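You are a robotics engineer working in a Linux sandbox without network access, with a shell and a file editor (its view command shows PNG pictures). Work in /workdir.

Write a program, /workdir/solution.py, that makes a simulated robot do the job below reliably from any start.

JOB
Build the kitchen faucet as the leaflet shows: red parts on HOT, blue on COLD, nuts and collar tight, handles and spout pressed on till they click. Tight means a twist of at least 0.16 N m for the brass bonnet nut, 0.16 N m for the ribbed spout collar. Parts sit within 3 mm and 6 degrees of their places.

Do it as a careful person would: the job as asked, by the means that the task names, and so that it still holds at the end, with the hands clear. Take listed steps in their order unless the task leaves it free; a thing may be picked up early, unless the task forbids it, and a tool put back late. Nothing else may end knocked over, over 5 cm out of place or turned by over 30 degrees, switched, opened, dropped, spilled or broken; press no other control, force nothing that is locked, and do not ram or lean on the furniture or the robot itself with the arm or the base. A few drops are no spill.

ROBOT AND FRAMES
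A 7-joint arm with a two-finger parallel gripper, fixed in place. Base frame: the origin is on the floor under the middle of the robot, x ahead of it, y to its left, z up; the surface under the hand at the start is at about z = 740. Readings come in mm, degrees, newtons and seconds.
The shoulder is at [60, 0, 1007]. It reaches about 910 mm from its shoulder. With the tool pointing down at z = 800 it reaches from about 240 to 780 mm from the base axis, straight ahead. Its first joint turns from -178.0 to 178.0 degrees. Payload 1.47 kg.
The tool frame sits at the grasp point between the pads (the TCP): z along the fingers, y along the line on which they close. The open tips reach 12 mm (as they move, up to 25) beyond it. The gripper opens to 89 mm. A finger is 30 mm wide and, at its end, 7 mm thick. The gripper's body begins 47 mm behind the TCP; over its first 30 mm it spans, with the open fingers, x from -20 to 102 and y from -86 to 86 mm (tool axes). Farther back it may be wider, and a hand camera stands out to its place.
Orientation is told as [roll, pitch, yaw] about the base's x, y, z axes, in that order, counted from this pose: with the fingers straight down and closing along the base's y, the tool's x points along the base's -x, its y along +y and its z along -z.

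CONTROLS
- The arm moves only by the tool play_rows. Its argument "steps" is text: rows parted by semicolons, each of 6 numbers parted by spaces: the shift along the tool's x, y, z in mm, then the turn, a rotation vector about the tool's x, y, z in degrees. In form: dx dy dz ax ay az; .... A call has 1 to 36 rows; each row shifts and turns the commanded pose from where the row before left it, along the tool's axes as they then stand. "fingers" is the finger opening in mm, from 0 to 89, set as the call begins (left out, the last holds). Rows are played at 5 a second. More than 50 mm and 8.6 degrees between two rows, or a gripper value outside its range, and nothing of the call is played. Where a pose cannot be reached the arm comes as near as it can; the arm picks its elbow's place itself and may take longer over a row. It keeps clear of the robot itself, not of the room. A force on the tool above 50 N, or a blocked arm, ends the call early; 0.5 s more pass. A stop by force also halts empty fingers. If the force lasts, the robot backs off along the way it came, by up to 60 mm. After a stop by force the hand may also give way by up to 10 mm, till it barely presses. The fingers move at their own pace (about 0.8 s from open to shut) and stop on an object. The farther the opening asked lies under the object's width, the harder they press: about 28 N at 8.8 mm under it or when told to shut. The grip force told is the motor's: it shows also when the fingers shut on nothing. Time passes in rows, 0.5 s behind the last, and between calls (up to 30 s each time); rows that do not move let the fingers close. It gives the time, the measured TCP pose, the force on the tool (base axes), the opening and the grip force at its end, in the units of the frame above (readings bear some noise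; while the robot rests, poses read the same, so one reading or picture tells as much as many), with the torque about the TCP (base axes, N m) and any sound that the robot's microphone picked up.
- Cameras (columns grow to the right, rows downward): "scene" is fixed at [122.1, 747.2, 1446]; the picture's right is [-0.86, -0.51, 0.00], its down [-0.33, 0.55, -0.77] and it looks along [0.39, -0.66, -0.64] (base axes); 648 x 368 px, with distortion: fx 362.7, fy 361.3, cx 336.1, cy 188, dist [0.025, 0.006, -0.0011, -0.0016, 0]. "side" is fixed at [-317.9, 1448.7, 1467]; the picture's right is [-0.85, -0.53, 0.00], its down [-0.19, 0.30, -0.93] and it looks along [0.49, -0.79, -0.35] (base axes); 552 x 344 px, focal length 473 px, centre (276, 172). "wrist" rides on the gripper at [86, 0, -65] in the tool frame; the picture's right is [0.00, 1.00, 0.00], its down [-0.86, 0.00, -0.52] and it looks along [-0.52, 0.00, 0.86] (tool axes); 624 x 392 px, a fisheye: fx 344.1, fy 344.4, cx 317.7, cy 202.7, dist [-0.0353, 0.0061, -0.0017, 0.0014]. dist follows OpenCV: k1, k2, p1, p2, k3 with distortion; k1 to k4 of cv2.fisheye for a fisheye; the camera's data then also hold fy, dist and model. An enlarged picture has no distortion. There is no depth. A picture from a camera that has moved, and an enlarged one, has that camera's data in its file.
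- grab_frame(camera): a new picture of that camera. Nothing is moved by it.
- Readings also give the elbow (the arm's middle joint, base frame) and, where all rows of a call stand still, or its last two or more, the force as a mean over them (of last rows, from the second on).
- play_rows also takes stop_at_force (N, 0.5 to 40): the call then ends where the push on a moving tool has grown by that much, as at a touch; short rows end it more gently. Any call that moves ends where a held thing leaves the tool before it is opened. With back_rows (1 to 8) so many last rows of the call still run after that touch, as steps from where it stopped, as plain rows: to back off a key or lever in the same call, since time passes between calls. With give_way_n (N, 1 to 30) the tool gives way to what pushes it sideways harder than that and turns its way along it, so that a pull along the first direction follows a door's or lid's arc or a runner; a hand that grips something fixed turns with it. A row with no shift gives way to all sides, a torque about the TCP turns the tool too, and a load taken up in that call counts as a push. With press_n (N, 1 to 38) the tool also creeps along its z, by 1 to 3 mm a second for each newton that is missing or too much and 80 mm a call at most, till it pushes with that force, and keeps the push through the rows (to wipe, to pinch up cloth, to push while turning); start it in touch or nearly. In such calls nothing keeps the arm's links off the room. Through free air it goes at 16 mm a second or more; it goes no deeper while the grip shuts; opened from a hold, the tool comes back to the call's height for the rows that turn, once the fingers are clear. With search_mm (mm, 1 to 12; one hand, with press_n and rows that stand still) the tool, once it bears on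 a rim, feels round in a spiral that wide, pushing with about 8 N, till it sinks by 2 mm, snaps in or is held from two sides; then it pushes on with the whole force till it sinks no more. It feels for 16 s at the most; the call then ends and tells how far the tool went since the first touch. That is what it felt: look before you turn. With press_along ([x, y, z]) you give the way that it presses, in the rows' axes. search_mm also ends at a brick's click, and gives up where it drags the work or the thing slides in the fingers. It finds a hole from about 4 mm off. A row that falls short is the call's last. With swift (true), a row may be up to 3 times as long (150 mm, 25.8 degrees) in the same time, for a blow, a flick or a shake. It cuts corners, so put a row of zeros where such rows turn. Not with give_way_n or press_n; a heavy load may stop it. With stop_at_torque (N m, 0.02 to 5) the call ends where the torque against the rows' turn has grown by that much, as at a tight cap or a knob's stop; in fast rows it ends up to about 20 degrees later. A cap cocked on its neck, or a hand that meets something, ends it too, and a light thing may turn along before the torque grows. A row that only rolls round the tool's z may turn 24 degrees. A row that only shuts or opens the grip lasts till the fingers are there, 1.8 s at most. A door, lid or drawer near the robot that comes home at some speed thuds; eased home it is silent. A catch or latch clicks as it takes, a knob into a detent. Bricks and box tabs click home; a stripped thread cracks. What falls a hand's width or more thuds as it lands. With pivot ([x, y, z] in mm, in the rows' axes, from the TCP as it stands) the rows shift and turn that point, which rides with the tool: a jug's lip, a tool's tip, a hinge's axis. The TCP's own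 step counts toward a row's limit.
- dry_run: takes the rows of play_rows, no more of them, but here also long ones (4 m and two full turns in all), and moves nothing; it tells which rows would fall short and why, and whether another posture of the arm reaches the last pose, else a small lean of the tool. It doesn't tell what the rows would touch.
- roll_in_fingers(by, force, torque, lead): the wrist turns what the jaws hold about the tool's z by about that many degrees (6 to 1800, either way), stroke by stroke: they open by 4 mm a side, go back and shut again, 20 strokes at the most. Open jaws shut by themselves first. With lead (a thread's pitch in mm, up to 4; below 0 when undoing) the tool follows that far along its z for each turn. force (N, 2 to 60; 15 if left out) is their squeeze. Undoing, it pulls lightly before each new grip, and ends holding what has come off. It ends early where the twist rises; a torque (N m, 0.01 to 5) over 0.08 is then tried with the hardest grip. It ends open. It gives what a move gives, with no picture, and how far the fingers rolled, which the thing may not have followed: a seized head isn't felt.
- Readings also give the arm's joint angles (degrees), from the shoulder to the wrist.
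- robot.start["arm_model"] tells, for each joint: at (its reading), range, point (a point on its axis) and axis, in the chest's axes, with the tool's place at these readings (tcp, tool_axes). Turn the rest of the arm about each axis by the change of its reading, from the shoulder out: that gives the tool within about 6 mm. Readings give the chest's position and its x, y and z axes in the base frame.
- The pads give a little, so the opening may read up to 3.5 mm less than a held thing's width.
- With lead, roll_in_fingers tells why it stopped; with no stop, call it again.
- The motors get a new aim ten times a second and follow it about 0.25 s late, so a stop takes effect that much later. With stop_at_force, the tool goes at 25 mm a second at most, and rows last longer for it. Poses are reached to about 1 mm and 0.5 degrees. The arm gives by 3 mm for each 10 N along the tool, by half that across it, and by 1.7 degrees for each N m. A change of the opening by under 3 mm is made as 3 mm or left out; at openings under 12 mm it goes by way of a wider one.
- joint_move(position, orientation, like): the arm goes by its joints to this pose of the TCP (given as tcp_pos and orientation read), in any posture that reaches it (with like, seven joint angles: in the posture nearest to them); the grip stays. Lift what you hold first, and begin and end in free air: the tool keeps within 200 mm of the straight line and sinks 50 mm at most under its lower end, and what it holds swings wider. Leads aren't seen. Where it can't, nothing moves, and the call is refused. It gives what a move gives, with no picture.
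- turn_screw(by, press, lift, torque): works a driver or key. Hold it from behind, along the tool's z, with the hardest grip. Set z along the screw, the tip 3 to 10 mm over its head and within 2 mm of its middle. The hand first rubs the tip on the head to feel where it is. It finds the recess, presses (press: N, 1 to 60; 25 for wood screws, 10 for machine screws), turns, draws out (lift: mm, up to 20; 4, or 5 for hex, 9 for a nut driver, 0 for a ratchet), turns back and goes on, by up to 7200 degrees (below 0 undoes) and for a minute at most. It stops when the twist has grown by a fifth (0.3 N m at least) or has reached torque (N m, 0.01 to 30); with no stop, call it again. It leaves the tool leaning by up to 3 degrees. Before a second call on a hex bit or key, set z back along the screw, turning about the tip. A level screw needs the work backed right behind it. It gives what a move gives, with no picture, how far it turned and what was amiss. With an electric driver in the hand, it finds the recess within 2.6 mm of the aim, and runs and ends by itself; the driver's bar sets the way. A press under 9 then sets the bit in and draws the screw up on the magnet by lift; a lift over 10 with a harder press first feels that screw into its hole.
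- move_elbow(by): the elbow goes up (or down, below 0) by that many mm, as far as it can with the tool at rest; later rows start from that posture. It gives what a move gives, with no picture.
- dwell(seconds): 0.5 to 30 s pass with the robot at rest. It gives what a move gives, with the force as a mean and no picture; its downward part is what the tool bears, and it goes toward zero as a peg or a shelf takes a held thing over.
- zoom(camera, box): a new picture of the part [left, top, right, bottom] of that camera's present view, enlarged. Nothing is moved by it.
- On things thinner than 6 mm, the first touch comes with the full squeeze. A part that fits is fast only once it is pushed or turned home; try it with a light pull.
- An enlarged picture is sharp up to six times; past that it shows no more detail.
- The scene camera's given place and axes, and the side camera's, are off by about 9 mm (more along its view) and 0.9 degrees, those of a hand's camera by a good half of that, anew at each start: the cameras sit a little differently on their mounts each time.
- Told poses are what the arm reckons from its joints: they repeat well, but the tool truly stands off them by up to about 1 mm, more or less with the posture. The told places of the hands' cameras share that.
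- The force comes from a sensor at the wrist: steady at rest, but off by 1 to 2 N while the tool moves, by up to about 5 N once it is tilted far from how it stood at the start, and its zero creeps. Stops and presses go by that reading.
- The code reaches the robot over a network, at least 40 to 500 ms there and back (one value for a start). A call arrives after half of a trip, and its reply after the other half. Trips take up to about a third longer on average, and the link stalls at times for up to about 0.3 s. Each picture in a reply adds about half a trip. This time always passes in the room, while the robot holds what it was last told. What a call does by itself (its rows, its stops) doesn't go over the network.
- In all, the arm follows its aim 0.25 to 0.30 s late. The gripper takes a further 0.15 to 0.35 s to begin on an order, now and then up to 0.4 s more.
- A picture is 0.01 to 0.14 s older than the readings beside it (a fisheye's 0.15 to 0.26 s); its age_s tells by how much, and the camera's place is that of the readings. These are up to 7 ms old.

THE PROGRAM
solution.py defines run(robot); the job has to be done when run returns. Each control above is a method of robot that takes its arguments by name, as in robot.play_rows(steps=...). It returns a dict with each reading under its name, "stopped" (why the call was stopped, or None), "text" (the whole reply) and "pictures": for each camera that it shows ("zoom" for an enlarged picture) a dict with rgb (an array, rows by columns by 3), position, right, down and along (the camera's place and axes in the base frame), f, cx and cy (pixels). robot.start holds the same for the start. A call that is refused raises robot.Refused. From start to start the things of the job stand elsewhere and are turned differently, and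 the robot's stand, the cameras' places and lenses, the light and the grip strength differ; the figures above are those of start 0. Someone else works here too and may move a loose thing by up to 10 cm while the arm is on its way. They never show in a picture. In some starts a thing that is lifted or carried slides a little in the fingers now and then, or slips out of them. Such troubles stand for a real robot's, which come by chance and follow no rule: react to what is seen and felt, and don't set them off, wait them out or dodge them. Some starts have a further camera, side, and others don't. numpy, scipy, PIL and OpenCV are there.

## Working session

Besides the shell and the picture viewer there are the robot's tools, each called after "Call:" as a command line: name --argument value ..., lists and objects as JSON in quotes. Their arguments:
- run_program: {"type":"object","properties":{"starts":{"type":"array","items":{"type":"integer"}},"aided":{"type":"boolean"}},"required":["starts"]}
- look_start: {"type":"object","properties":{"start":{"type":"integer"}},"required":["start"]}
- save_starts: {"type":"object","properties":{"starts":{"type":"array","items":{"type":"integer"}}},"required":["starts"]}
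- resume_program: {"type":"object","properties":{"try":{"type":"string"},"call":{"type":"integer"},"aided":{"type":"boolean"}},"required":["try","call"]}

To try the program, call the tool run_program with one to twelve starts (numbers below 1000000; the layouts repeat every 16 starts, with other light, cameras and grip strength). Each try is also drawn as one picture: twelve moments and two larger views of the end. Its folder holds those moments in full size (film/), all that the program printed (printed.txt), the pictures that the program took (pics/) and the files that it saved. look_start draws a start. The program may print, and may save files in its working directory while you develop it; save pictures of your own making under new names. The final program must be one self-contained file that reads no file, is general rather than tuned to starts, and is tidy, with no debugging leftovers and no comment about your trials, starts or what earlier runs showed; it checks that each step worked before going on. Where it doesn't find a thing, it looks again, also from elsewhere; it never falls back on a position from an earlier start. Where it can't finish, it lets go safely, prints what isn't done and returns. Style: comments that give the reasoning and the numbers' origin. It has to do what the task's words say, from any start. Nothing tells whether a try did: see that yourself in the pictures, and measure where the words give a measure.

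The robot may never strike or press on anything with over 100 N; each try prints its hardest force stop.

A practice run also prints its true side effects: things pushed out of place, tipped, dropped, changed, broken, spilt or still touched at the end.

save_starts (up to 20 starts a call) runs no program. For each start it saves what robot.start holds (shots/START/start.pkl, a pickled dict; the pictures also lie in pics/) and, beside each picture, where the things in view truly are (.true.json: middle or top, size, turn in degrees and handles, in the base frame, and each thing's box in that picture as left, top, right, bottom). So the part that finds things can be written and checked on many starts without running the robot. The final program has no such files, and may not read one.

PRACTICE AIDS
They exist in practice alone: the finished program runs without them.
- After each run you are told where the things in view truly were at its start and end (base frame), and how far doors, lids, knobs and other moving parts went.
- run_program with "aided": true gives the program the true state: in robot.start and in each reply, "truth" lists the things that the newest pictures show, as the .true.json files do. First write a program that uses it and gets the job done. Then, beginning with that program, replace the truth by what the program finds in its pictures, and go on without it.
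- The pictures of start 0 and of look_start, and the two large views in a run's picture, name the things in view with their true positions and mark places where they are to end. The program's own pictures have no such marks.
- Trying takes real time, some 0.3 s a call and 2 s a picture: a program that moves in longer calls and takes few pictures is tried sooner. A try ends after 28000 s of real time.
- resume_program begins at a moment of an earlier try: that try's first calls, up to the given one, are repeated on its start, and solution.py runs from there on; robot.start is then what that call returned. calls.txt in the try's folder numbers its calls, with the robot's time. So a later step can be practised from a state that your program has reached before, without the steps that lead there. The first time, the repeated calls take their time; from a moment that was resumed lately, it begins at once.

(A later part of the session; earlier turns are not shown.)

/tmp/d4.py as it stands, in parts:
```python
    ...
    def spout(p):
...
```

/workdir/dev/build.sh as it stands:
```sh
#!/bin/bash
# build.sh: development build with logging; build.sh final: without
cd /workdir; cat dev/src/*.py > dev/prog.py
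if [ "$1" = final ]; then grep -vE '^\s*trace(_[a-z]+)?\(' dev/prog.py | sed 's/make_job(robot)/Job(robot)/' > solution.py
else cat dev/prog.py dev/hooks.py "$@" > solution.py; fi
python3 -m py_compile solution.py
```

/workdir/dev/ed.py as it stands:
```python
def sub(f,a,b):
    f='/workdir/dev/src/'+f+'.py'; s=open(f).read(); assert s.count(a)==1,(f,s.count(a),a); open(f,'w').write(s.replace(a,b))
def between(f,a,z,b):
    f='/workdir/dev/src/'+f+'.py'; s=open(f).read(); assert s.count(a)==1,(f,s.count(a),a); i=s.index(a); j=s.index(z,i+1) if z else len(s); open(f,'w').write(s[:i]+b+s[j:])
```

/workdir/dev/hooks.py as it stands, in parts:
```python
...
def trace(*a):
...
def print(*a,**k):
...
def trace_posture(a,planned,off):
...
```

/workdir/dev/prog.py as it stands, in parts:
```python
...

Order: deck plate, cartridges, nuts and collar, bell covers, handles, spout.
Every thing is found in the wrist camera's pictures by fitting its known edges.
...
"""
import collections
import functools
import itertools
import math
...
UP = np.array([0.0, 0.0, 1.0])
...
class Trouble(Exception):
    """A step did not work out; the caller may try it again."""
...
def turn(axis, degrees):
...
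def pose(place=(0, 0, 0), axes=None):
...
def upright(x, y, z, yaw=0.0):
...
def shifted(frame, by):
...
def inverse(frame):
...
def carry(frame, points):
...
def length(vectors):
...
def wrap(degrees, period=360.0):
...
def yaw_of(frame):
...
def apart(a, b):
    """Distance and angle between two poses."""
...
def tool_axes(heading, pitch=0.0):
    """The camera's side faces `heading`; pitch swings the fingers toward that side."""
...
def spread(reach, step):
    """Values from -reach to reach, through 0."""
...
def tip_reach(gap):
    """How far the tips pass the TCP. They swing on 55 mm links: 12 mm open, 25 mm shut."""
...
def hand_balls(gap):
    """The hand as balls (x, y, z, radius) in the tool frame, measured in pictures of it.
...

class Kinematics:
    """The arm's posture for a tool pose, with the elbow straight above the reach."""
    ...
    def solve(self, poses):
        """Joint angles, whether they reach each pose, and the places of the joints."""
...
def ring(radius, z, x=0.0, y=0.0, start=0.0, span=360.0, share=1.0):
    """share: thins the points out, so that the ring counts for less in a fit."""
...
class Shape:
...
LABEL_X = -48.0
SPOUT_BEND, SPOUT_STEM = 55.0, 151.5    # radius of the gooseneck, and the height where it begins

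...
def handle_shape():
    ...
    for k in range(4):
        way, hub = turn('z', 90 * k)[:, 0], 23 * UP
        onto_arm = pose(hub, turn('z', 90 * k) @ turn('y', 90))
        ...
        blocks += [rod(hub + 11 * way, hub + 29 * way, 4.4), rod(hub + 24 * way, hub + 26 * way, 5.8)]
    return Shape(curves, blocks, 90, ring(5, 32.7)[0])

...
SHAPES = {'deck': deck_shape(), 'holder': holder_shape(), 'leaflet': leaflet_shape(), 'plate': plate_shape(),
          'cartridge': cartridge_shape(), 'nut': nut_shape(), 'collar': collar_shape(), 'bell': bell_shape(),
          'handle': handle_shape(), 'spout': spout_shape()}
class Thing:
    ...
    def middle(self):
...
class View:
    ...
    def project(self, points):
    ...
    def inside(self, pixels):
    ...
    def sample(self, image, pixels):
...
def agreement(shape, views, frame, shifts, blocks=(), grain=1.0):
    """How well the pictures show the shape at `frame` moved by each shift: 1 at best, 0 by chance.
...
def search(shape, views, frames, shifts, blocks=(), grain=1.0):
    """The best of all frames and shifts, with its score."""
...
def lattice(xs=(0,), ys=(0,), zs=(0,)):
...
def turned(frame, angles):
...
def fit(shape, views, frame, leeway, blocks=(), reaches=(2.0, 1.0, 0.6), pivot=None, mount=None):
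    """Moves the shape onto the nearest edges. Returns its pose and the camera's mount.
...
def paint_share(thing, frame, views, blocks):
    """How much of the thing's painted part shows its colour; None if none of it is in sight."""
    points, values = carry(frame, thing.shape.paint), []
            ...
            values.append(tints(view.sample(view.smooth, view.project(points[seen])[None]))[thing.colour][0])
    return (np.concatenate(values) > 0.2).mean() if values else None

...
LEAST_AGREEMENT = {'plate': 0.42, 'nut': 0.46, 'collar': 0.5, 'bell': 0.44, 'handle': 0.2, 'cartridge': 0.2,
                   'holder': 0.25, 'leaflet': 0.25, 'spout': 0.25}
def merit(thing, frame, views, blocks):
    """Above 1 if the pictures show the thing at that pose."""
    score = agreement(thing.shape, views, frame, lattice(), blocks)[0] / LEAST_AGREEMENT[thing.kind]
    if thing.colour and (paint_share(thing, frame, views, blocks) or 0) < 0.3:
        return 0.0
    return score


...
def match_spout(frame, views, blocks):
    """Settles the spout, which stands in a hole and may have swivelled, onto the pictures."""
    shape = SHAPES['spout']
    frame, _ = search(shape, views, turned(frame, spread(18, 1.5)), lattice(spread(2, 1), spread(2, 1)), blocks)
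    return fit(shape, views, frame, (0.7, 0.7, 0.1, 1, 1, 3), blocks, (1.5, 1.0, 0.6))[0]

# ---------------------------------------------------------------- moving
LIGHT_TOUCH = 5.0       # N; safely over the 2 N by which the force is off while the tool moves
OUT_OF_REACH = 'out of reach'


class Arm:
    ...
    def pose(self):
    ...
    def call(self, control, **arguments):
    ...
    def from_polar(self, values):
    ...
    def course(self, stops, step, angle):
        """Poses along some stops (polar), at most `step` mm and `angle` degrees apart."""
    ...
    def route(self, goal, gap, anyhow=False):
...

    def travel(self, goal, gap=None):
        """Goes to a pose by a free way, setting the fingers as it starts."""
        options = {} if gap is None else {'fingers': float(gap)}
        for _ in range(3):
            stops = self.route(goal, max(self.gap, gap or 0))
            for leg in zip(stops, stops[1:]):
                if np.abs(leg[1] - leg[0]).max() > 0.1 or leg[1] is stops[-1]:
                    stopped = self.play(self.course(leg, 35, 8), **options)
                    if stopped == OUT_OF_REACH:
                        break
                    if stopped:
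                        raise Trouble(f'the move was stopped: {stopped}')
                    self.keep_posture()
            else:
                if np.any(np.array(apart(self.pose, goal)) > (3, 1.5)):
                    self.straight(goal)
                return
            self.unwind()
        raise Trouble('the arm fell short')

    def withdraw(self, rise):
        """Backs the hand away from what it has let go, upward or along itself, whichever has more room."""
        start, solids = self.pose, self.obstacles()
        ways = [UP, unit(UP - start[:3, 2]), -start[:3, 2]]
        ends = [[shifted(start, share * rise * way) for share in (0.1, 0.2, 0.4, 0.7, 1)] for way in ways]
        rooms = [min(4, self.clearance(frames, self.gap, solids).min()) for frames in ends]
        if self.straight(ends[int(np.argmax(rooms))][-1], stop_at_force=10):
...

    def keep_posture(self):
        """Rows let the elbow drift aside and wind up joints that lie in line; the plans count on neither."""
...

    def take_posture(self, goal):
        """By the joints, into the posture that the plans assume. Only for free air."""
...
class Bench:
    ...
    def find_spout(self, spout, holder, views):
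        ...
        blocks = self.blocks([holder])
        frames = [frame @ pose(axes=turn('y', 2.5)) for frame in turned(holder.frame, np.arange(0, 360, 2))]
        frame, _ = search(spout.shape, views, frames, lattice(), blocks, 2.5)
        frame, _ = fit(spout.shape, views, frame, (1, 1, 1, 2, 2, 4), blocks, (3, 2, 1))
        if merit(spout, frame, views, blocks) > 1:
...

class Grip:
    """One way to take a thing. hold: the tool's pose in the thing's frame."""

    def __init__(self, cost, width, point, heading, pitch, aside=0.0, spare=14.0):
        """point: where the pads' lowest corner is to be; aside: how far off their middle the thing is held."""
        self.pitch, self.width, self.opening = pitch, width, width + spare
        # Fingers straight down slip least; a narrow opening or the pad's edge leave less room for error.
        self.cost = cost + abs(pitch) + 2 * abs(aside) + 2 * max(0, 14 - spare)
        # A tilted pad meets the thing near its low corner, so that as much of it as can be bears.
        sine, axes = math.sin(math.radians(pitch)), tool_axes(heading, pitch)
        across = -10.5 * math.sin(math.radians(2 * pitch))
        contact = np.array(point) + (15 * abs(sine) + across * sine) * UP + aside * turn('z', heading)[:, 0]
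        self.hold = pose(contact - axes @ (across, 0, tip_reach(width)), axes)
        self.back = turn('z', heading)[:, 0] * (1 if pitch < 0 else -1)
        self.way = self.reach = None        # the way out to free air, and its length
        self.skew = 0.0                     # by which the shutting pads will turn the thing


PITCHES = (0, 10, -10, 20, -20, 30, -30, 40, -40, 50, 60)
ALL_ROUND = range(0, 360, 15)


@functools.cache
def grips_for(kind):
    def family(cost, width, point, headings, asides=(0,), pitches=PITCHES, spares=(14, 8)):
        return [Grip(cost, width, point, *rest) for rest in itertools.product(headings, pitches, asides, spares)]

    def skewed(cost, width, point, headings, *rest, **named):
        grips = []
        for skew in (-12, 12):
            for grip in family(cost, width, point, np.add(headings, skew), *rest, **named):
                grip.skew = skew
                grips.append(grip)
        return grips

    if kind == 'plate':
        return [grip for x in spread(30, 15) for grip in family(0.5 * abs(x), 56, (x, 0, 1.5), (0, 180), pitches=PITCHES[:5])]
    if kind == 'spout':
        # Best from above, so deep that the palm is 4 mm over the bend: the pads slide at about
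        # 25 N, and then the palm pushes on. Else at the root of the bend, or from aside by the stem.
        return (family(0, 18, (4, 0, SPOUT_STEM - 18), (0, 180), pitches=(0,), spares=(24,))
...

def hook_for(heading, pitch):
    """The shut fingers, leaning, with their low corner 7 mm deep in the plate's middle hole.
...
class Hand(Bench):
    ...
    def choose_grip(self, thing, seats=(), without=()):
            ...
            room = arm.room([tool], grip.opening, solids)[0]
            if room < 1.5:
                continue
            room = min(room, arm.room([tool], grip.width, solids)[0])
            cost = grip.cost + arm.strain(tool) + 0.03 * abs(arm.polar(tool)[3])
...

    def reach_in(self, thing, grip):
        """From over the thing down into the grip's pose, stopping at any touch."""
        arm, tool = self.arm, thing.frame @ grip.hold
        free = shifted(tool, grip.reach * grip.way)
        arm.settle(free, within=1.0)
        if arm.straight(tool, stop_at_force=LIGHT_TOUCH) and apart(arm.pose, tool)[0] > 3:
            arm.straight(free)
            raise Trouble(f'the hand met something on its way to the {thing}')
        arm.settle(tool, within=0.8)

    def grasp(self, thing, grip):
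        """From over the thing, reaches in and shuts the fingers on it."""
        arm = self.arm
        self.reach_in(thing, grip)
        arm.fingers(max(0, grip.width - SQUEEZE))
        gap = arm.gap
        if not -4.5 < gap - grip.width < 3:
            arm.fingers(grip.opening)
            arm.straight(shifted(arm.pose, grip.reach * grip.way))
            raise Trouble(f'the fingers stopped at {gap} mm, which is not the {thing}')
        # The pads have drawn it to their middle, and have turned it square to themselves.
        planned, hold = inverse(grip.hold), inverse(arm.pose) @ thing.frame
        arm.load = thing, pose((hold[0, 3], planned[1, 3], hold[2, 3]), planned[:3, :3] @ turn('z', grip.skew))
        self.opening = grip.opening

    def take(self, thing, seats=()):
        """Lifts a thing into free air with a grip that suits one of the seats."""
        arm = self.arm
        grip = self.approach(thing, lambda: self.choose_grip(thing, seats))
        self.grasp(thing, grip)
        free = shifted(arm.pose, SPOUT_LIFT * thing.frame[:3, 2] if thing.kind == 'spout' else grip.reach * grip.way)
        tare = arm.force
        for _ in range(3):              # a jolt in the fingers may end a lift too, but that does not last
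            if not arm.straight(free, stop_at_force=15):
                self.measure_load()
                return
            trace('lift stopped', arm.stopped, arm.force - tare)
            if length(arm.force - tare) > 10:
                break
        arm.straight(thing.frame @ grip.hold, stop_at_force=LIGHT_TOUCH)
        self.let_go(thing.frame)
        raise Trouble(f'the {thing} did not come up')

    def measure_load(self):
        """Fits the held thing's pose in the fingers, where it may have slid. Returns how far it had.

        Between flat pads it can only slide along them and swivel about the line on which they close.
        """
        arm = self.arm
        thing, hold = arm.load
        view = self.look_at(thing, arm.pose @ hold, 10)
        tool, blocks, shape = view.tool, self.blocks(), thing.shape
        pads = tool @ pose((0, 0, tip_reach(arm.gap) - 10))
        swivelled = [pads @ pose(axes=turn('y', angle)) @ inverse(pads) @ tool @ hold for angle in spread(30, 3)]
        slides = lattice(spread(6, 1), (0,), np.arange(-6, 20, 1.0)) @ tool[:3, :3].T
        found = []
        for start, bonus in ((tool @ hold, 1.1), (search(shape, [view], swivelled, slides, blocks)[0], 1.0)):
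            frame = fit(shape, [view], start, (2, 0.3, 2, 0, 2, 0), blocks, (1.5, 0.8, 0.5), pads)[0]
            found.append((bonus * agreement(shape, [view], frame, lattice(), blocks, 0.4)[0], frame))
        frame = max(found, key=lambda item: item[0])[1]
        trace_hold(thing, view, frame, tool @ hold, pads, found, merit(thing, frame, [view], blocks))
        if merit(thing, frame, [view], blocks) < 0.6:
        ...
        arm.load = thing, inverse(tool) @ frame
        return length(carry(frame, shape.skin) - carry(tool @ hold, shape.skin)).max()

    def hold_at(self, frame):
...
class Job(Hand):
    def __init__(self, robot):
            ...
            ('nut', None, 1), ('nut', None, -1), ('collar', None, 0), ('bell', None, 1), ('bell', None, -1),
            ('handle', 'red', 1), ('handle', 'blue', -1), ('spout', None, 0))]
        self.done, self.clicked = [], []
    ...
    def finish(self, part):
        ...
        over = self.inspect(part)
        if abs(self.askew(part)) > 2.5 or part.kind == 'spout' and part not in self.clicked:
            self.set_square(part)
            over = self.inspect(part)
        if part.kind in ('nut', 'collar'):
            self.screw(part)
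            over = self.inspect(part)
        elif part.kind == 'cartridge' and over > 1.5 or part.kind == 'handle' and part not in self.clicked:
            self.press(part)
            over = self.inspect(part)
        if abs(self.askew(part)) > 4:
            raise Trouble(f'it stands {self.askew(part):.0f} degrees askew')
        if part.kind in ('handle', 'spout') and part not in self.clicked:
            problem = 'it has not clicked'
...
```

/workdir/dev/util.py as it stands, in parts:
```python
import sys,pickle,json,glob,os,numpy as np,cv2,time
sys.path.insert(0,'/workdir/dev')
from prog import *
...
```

View /tmp/a.png

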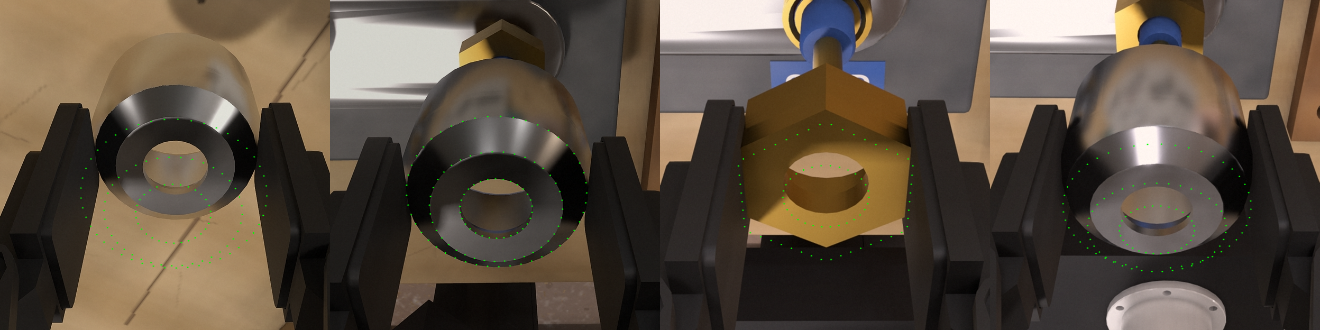

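```bash
cd /workdir; cat > /tmp/e.py <<'E'
import sys; sys.path.insert(0,'/workdir/dev')
from ed import *
between('50_motion',"    def travel(self","    def withdraw",'''    def travel(self, goal, gap=None):
        """Goes to a pose by a free way, setting the fingers as it starts."""
        for attempt in range(3):
            arrived = self.follow(self.route(goal, max(self.gap, gap or 0)), gap)
            if arrived and (attempt or self.load or not self.wound_up()):
                if np.any(np.array(apart(self.pose, goal)) > (3, 1.5)):
                    self.straight(goal)
                return
            if not self.load:
                self.unwind(goal)
        raise Trouble('the arm fell short')

    def follow(self, stops, gap=None):
        """Plays a route leg by leg. Returns whether the arm reached its end."""
        options = {} if gap is None else {'fingers': float(gap)}
        for leg in zip(stops, stops[1:]):
            if np.abs(leg[1] - leg[0]).max() > 0.1 or leg[1] is stops[-1]:
                stopped = self.play(self.course(leg, 35, 8), **options)
                if stopped not in (None, OUT_OF_REACH):
                    raise Trouble(f'the move was stopped: {stopped}')
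                self.raise_elbow()
                if stopped:
                    return False
        return True

''')
between('50_motion',"    def keep_posture(self","    def take_posture",'''    def raise_elbow(self):
        """The arm lets its elbow drift aside and down; the plans count on it being on top."""
        planned, _, joints = self.kinematics.solve([self.pose])
        off = joints[0, 3] - self.reading['elbow']
        trace_posture(self, planned[0], off)
        if length(off) > 50 and off[2] > 3:
            self.call('move_elbow', by=float(off[2] + 8))

    def wound_up(self):
        """With the upper arm upright, joints 1 and 3 lie in line and may wind up against each other."""
        angles = self.reading['joint angles']
        return abs(angles[2]) > 75 or angles[5] < 0

    def unwind(self, goal):
        """Goes high up to where the upper arm stands upright. There the joints unwind with the hand at rest."""
        reaches = np.arange(380, 560, 5)
        leans = self.kinematics.solve(self.from_polar([(reach, 0, HIGH_UP, 0, 0, 0) for reach in reaches]))[0][:, 1]
        here, there = (self.from_polar([reaches[np.abs(leans).argmin()], place[1], HIGH_UP, np.clip(place[3], -140, 140), 0, 0])[0]
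                       for place in map(self.polar, (self.pose, goal)))
        self.follow(self.route(here, self.gap, anyhow=True))
        if self.pose[2, 3] < HIGH_UP - 40:
            raise Trouble('the arm cannot get up into free air')
        for end in (there, here):
            with contextlib.suppress(Trouble):
                trace('unwind', np.round(self.reading['joint angles']), self.reading['clock'])
                return self.take_posture(end)

''')
sub('50_motion',"OUT_OF_REACH = 'out of reach'\n","HIGH_UP = 1170.0        # z of the TCP; the tips are then 140 mm over the leaflet, the tallest thing\nOUT_OF_REACH = 'out of reach'\n")
sub('10_head',"import collections\n","import collections\nimport contextlib\n")
# colour
sub('45_finding',"""    score = agreement(thing.shape, views, frame, lattice(), blocks)[0] / LEAST_AGREEMENT[thing.kind]
    if thing.colour and (paint_share(thing, frame, views, blocks) or 0) < 0.3:
        return 0.0
    return score
""","""    if thing.colour and paint_share(thing, frame, views, blocks) < 0.3:
        return 0.0
    return agreement(thing.shape, views, frame, lattice(), blocks)[0] / LEAST_AGREEMENT[thing.kind]
""")
sub('45_finding',"shows its colour; None if none of it is in sight.","shows its colour, as far as it is in sight.")
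sub('45_finding',"if values else None","if values else 0.0")
sub('30_shapes',"return Shape(curves, blocks, 90, ring(5, 32.7)[0])","return Shape(curves, blocks, 90, np.vstack([ring(5, 32.7)[0], ring(12.2, 9, share=0.5)[0]]))")
sub('45_finding',"(0.7, 0.7, 0.1, 1, 1, 3)","(0.7, 0.7, 0.1, 0.7, 0, 3)")
sub('45_finding','''onto the pictures."""
    shape = SHAPES['spout']''','''onto the pictures.

    The hand sees it along the plane of its bend, so its lean in that plane is kept.
    """
    shape = SHAPES['spout']''')
sub('60_bench',"turn('y', 2.5)","turn('y', 2)")
sub('60_bench',"(1, 1, 1, 2, 2, 4), blocks, (3, 2, 1))","(0.5, 0.5, 0.5, 0.3, 0.3, 4), blocks, (3, 2, 1))")
between('70_grips',"class Grip:","def hook_for",'''class Grip:
    """One way to take a thing. hold: the tool's pose in the thing's frame."""

    def __init__(self, cost, width, point, heading, pitch, aside=0.0, spare=14.0, depth=None):
        """point: where the pads' lowest corner is to be; aside: how far off their middle the thing is held.

        With a depth, the point instead lies on the pads' middle line, that far behind their tips.
        """
        self.pitch, self.width, self.opening = pitch, width, width + spare
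        # Fingers straight down slip least; a narrow opening or the pad's edge leave less room for error.
        self.cost = cost + abs(pitch) + 2 * abs(aside) + 2 * max(0, 14 - spare)
        sine, axes = math.sin(math.radians(pitch)), tool_axes(heading, pitch)
        if depth is None:
            # A tilted pad meets the thing near its low corner, so that as much of it as can be bears.
            across, depth = -10.5 * math.sin(math.radians(2 * pitch)), 0
            point = point + (15 * abs(sine) + across * sine) * UP + aside * turn('z', heading)[:, 0]
        else:
            across = 0
        self.hold = pose(point - axes @ (across, 0, tip_reach(width) - depth), axes)
        self.back = turn('z', heading)[:, 0] * (1 if pitch < 0 else -1)
        self.way = self.reach = None        # the way out to free air, and its length


PITCHES = (0, 10, -10, 20, -20, 30, -30, 40, -40, 50, 60)
ALL_ROUND = range(0, 360, 15)


def family(cost, width, point, headings, asides=(0,), pitches=PITCHES, spares=(14, 8), depth=None):
    return [Grip(cost, width, point, *rest, depth) for rest in itertools.product(headings, pitches, asides, spares)]


@functools.cache
def grips_for(kind):
    """Deep grips cost least, since a thing may slide down between the pads by 15 mm and more."""
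    if kind == 'plate':
        return [grip for x in spread(30, 15) for grip in family(0.5 * abs(x), 56, (x, 0, 1.5), (0, 180), pitches=PITCHES[:5])]
    if kind == 'spout':
        # Best from above, so deep that the palm is 4 mm over the bend: the pads slide at about
        # 25 N, and then the palm pushes on. Else at the root of the bend, or from aside by the stem.
        return (family(0, 18, (4, 0, SPOUT_STEM - 18), (0, 180), pitches=(0,), spares=(24,))
                + family(30, 18, (4, 0, SPOUT_STEM), (0, 180), pitches=PITCHES[1:7], spares=(24,))
                + family(0, 18, (0, 0, 100), ALL_ROUND, (7,), (45, 60, 75), (24,)))
    if kind == 'cartridge':     # by its neck; all below that goes into the pipe
        return family(0, 16, (0, 0, 29), ALL_ROUND, spread(10, 5))
    if kind == 'nut':           # by its flats, or less well a little askew
        flats = np.arange(0, 360, 60)
        return (family(0, 34, (0, 0, 1.5), flats, spread(10, 5))
                + family(30, 35.5, (0, 0, 1.5), np.r_[flats - 12, flats + 12], spread(10, 5), spares=(11,)))
    if kind == 'handle':        # with two knobs on the two edges of each pad, else by the ends of two knobs
        between, along = np.arange(45, 360, 90), np.arange(0, 360, 90)
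        return (family(0, 45, HANDLE_HUB, between, pitches=PITCHES[:5], depth=17)
                + family(20, 45, HANDLE_HUB, between, pitches=PITCHES[:1], depth=7)
                + family(20, 45, HANDLE_HUB, between, pitches=PITCHES[1:3], depth=10)
                + family(20, 58, HANDLE_HUB, along, depth=15)
                + family(45, 58, HANDLE_HUB, along, depth=7)
                + family(45, 58, HANDLE_HUB, np.r_[along - 12, along + 12], depth=15))
    width = {'collar': 38, 'bell': 49}[kind]
    return (family(0, width, (0, 0, 2.5), ALL_ROUND, spread(10, 5))
            + family(30, width, (0, 0, 16), ALL_ROUND, spread(10, 5), spares=(8,)))


''')
sub('30_shapes',"SPOUT_BEND, SPOUT_STEM =","HANDLE_HUB = 23 * UP     # where its arms meet\nSPOUT_BEND, SPOUT_STEM =")
sub('30_shapes',"way, hub = turn('z', 90 * k)[:, 0], 23 * UP","way, hub = turn('z', 90 * k)[:, 0], HANDLE_HUB")
sub('80_hand',"""        # The pads have drawn it to their middle, and have turned it square to themselves.
""","""        # The pads have drawn it to their middle.
""")
sub('80_hand',"planned[:3, :3] @ turn('z', grip.skew))","planned[:3, :3])")
between('80_hand',"    def reach_in(self","    def grasp",'''    def reach_in(self, thing, grip):
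        """From over the thing down into the grip's pose, stopping at any touch.

        Someone may move the thing at the last moment, and a light part tips over before a touch
        is felt. So it is looked at once more, just before the tips pass its top.
        """
        arm, tool = self.arm, thing.frame @ grip.hold
        free = shifted(tool, grip.reach * grip.way)
        arm.settle(free, within=1.0)
        over = (carry(thing.frame, thing.shape.skin)[:, 2].max() + 5 - lowest_point(tool, grip.opening)) / max(grip.way[2], 0.1)
        if over < grip.reach and not thing.mounted:
            expected = thing.frame
            if arm.straight(shifted(tool, over * grip.way), stop_at_force=LIGHT_TOUCH) or not self.still_there(thing) \\
                    or length((thing.frame - expected)[:3, 3]) > 3:
                arm.straight(free)
                raise Trouble(f'the {thing} is not where it was')
            tool = shifted(tool, (thing.frame - expected)[:3, 3])
        if arm.straight(tool, stop_at_force=LIGHT_TOUCH) and apart(arm.pose, tool)[0] > 3:
            arm.straight(free)
            raise Trouble(f'the hand met something on its way to the {thing}')
        arm.settle(tool, within=0.8)

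''')
sub('20_solids',"class Kinematics:",'''def lowest_point(tool, gap):
    balls = hand_balls(gap)
    return (carry(tool, balls[:, :3])[:, 2] - balls[:, 3]).min()


class Kinematics:''')
sub('80_hand',"""            if room < 1.5:
                continue
""","""            if room < 1.5 or lowest_point(tool, grip.width) < self.level + 1:
                continue
""")
between('80_hand',"    def take(self","    def measure_load",'''    def take(self, thing, seats=()):
        """Lifts a thing into free air with a grip that suits one of the seats."""
        arm = self.arm
        grip = self.approach(thing, lambda: self.choose_grip(thing, seats))
        self.grasp(thing, grip)
        start, tare = arm.pose, arm.force
        free = shifted(start, SPOUT_LIFT * thing.frame[:3, 2] if thing.kind == 'spout' else grip.reach * grip.way)
        for _ in range(6):
            if not arm.straight(free, stop_at_force=10):
                break
            # A jolt in the fingers ends a lift too. A side load pries the spout fast in its hole; it is eased.
            load = arm.force - tare
            trace('lift stopped', load)
            if length(load) > 25:
                break
            ease = 0.25 * load * (1, 1, 0) * (length(load[:2]) > 2)
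            arm.straight(shifted(arm.pose, ease))
            free = shifted(free, ease)
        if apart(arm.pose, free)[0] > 10:
            problem = 'did not come up'
        elif self.measure_load() > 8 and thing.kind != 'spout' and not thing.mounted:
            problem = 'slid in the fingers'
        else:
            return
        arm.straight(shifted(thing.frame @ inverse(arm.load[1]), 4 * UP), stop_at_force=LIGHT_TOUCH)
        arm.push(arm.pose, 3, arm.pose[2, 3] - 8)
        self.let_go(thing.frame)
        raise Trouble(f'the {thing} {problem}')

''')
sub('80_hand',"""        found = []
        for start, bonus in ((tool @ hold, 1.1), (search(shape, [view], swivelled, slides, blocks)[0], 1.0)):
            frame = fit(shape, [view], start, (2, 0.3, 2, 0, 2, 0), blocks, (1.5, 0.8, 0.5), pads)[0]
""","""        found = []
        for start, bonus in ((tool @ hold, 1.1), (search(shape, [view], swivelled, slides, blocks)[0], 1.0)):
            if shape.period in (60, 90):        # gripped askew, it may have turned toward its flats or knobs
                start = search(shape, [view], turned(start, spread(12, 2)), lattice(), blocks)[0]
            frame = fit(shape, [view], start, (2, 0.3, 2, 0, 2, 0), blocks, (1.5, 0.8, 0.5), pads)[0]
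""")
sub('80_hand',"""        return length(carry(frame, shape.skin) - carry(tool @ hold, shape.skin)).max()
""","""        ends = lattice(spread(100, 100) if thing.kind == 'plate' else (0,), (0,), (0, shape.height))
        return length(carry(frame, ends) - carry(tool @ hold, ends)).max()
""")
sub('90_job',"""        if abs(self.askew(part)) > 2.5 or part.kind == 'spout' and part not in self.clicked:
""","""        if part not in self.clicked and (abs(self.askew(part)) > 2.5 or part.kind == 'spout'):
""")
sub('90_job',"""        if part.kind in ('nut', 'collar'):
            self.screw(part)
            over = self.inspect(part)
        elif part.kind == 'cartridge' and over > 1.5 or part.kind == 'handle' and part not in self.clicked:
            self.press(part)
            over = self.inspect(part)
        if abs(self.askew(part)) > 4:
            raise Trouble(f'it stands {self.askew(part):.0f} degrees askew')
""","""        if part not in self.clicked and abs(self.askew(part)) > 4:      # once it has clicked, it cannot be turned
            raise Trouble(f'it stands {self.askew(part):.0f} degrees askew')
        if part.kind in ('nut', 'collar'):
            self.screw(part)
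            over = self.inspect(part)
        elif part.kind == 'cartridge' and over > 1.5 or part.kind == 'handle' and part not in self.clicked:
            self.press(part)
            over = self.inspect(part)
""")
E
python3 /tmp/e.py && dev/build.sh && cat > /tmp/a.py <<'E'
import sys; sys.path.insert(0,'/workdir/dev')
from util import *
for s in range(16):
    b=bench(s,Job); o=[]
    for t in b.things[3:]:
        if t.kind not in('handle','spout'):
            t.post=0 if t.kind in('plate','collar') else (-1 if t.colour=='blue' else 1)*101.6
            t.frame=b.seat(t,FITTINGS[t.kind].home,90)
    sp=[t for t in b.things if t.kind=='spout'][0]; sp.post=0
    H=[t for t in b.things if t.kind=='handle']
    for order in (0,1):
      if order: sp.frame=b.seat(sp,8.5,180)
      for t in H:
        t.post=(-1 if t.colour=='blue' else 1)*101.6
        F=FITTINGS[t.kind]; seats=[b.seat(t,F.rest,y) for y in F.yaws]
        g=b.choose_grip(t,seats); o.append('%s'%(g and '%d/%d c%d'%(g.pitch,g.width,g.cost)))
        if order: o.append('p%.0f'%b.upright_poses(t,88,0,range(0,360,15))[1].max())
      o.append('|')
    print(s,' '.join(o))
E
time python3 /tmp/a.py
```

```text
0 None 0/45 c0 | None p10 0/45 c0 p10 |
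1 0/45 c0 -10/45 c10 | 0/45 c0 p10 0/45 c0 p10 |
2 0/45 c0 0/45 c0 | 0/45 c0 p10 0/45 c0 p10 |
3 0/45 c0 0/58 c45 | 0/45 c0 p10 0/58 c45 p10 |
4 0/45 c0 0/45 c0 | 0/45 c0 p10 0/45 c0 p10 |
5 0/45 c0 0/45 c0 | 0/45 c0 p10 0/45 c0 p10 |
6 0/45 c0 0/58 c20 | 0/45 c0 p10 0/45 c0 p10 |
7 0/45 c0 -20/58 c65 | 0/45 c0 p10 -20/58 c65 p10 |
8 0/45 c0 -20/58 c65 | 0/45 c0 p10 0/45 c0 p10 |
9 0/45 c0 -10/45 c10 | 0/45 c0 p10 0/45 c0 p10 |
10 0/45 c0 10/45 c10 | 0/45 c0 p10 10/45 c10 p10 |
11 0/45 c0 0/45 c0 | 0/45 c0 p10 0/45 c0 p10 |
12 0/58 c20 -40/58 c60 | 0/58 c20 p10 0/58 c20 p10 |
13 0/45 c0 -20/45 c20 | 0/45 c0 p10 0/45 c0 p10 |
14 0/58 c20 None | 0/58 c20 p10 30/58 c50 p10 |
15 None -10/45 c10 | 0/45 c0 p10 0/45 c0 p10 |
real	0m21.976s
user	0m21.439s
sys	0m0.677s
```

```bash
cd /workdir; cat > /tmp/a.py <<'E'
import sys; sys.path.insert(0,'/workdir/dev')
from util import *
for s in (0,3,7,14):
    b=bench(s,Job)
    for t in b.things[2:]:
        if t.kind in('handle','holder'): f=inverse(b.deck.frame)@t.frame; print(s,t,f[:2,3],round(wrap(yaw_of(f),90)))
dk,V,_=survey(0)
L=[t for t in bench(0).things if t.kind=='leaflet'][0]
lean=turn('y',math.degrees(math.atan2(142,265)))
fr=L.frame@pose((71,0,134),lean@np.array([[0,0,-1],[-1,0,0],[0,-1,0]]).T@np.eye(3)) 
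ax=L.frame[:3,:3]@lean
P=L.frame[:3,3]+L.frame[:3,:3]@(0,0,4)+np.arange(300,0,-.5)[:,None,None]*ax[:,2]+np.arange(210,-210,-.5)[None,:,None]*ax[:,1]
best=max(V,key=lambda v:v.inside(v.project(P[::20,::20])).mean())
cv2.imwrite('/tmp/a.png',best.sample(best.rgb,best.project(P))[...,::-1])
E
python3 /tmp/a.py; ls dev/*.png /workdir/*.png 2>/dev/null; grep -l zoom runs/00[1-4]*/calls.txt
```

```text
0 holder [  31.12 -224.72] 0
0 red handle [ -72.6  -186.21] -26
0 blue handle [-109.88 -320.32] -31
3 holder [  30.75 -224.68] 0
3 red handle [-152.22 -298.39] 32
3 blue handle [ -46.4  -273.58] 11
7 holder [  30.12 -224.26] 0
7 red handle [-172.66 -294.08] -30
7 blue handle [ -48.67 -261.93] -9
14 holder [  30.58 -224.67] 0
14 red handle [-143.66 -272.03] -31
14 blue handle [ 171.62 -269.65] -23
runs/002_start7/calls.txt
```

View /tmp/a.png

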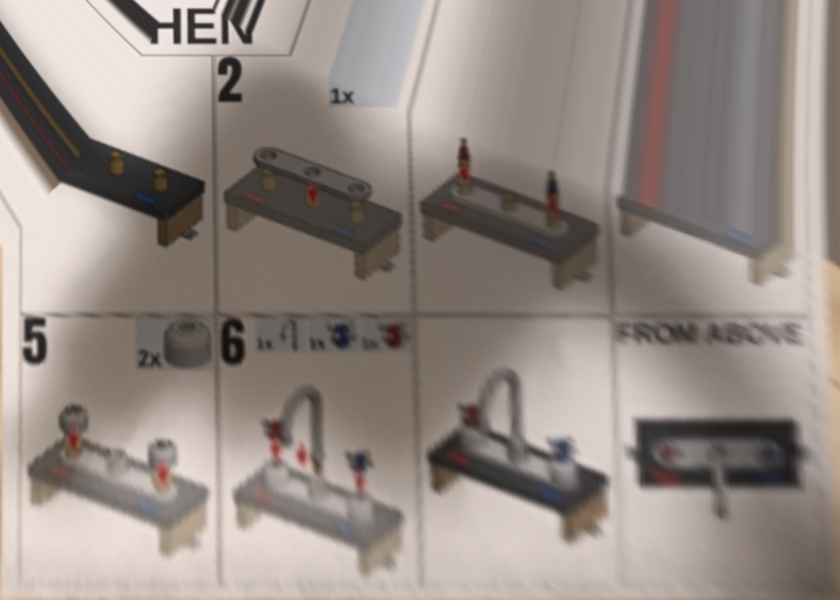

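```bash
cd /workdir; cat > /tmp/e.py <<'E'
import sys; sys.path.insert(0,'/workdir/dev')
from ed import *
sub('70_grips',"            across = 0\n","            across = -aside\n")
sub('70_grips',"""                + family(20, 58, HANDLE_HUB, along, depth=15)
                + family(45, 58, HANDLE_HUB, along, depth=7)
                + family(45, 58, HANDLE_HUB, np.r_[along - 12, along + 12], depth=15))""","""                + family(20, 58, HANDLE_HUB, along, spread(5, 5), depth=15)
                + family(45, 58, HANDLE_HUB, along, spread(5, 5), depth=7)
                + family(45, 58, HANDLE_HUB, np.r_[along - 12, along + 12], spread(5, 5), depth=15)
                + family(70, 58, HANDLE_HUB, np.r_[along - 12, along + 12], spread(5, 5), PITCHES[:5], depth=7))""")
sub('70_grips',"With a depth, the point instead lies on the pads' middle line, that far behind their tips.","With a depth, the point instead lies between the pads, that far behind their tips.")
sub('90_job',"""            ('handle', 'red', 1), ('handle', 'blue', -1), ('spout', None, 0))]""","""            ('spout', None, 0), ('handle', 'red', 1), ('handle', 'blue', -1))]""")
sub('10_head',"bell covers, handles, spout.","bell covers, spout and handles.")
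E
python3 /tmp/e.py && dev/build.sh && cat > /tmp/a.py <<'E'
import sys; sys.path.insert(0,'/workdir/dev')
from util import *
for s in (0,3,7,14):
    b=bench(s,Job); o=[]
    for t in b.things[3:]:
        if t.kind not in('handle',):
            t.post=0 if t.kind in('plate','collar','spout') else (-1 if t.colour=='blue' else 1)*101.6
            t.frame=b.seat(t,FITTINGS[t.kind].home,180 if t.kind=='spout' else 90)
    for t in [t for t in b.things if t.kind=='handle']:
        t.post=(-1 if t.colour=='blue' else 1)*101.6
        F=FITTINGS[t.kind]; seats=[b.seat(t,F.rest,y) for y in F.yaws]
        g=b.choose_grip(t,seats); o.append('%s'%(g and '%d/%d c%d'%(g.pitch,g.width,g.cost)))
    print(s,' '.join(o))
E
time python3 /tmp/a.py
```

```text
0 None 0/45 c0
3 0/45 c0 0/58 c30
7 0/45 c0 -20/58 c65
14 0/58 c20 20/58 c50
real	0m6.139s
user	0m5.842s
sys	0m0.447s
```

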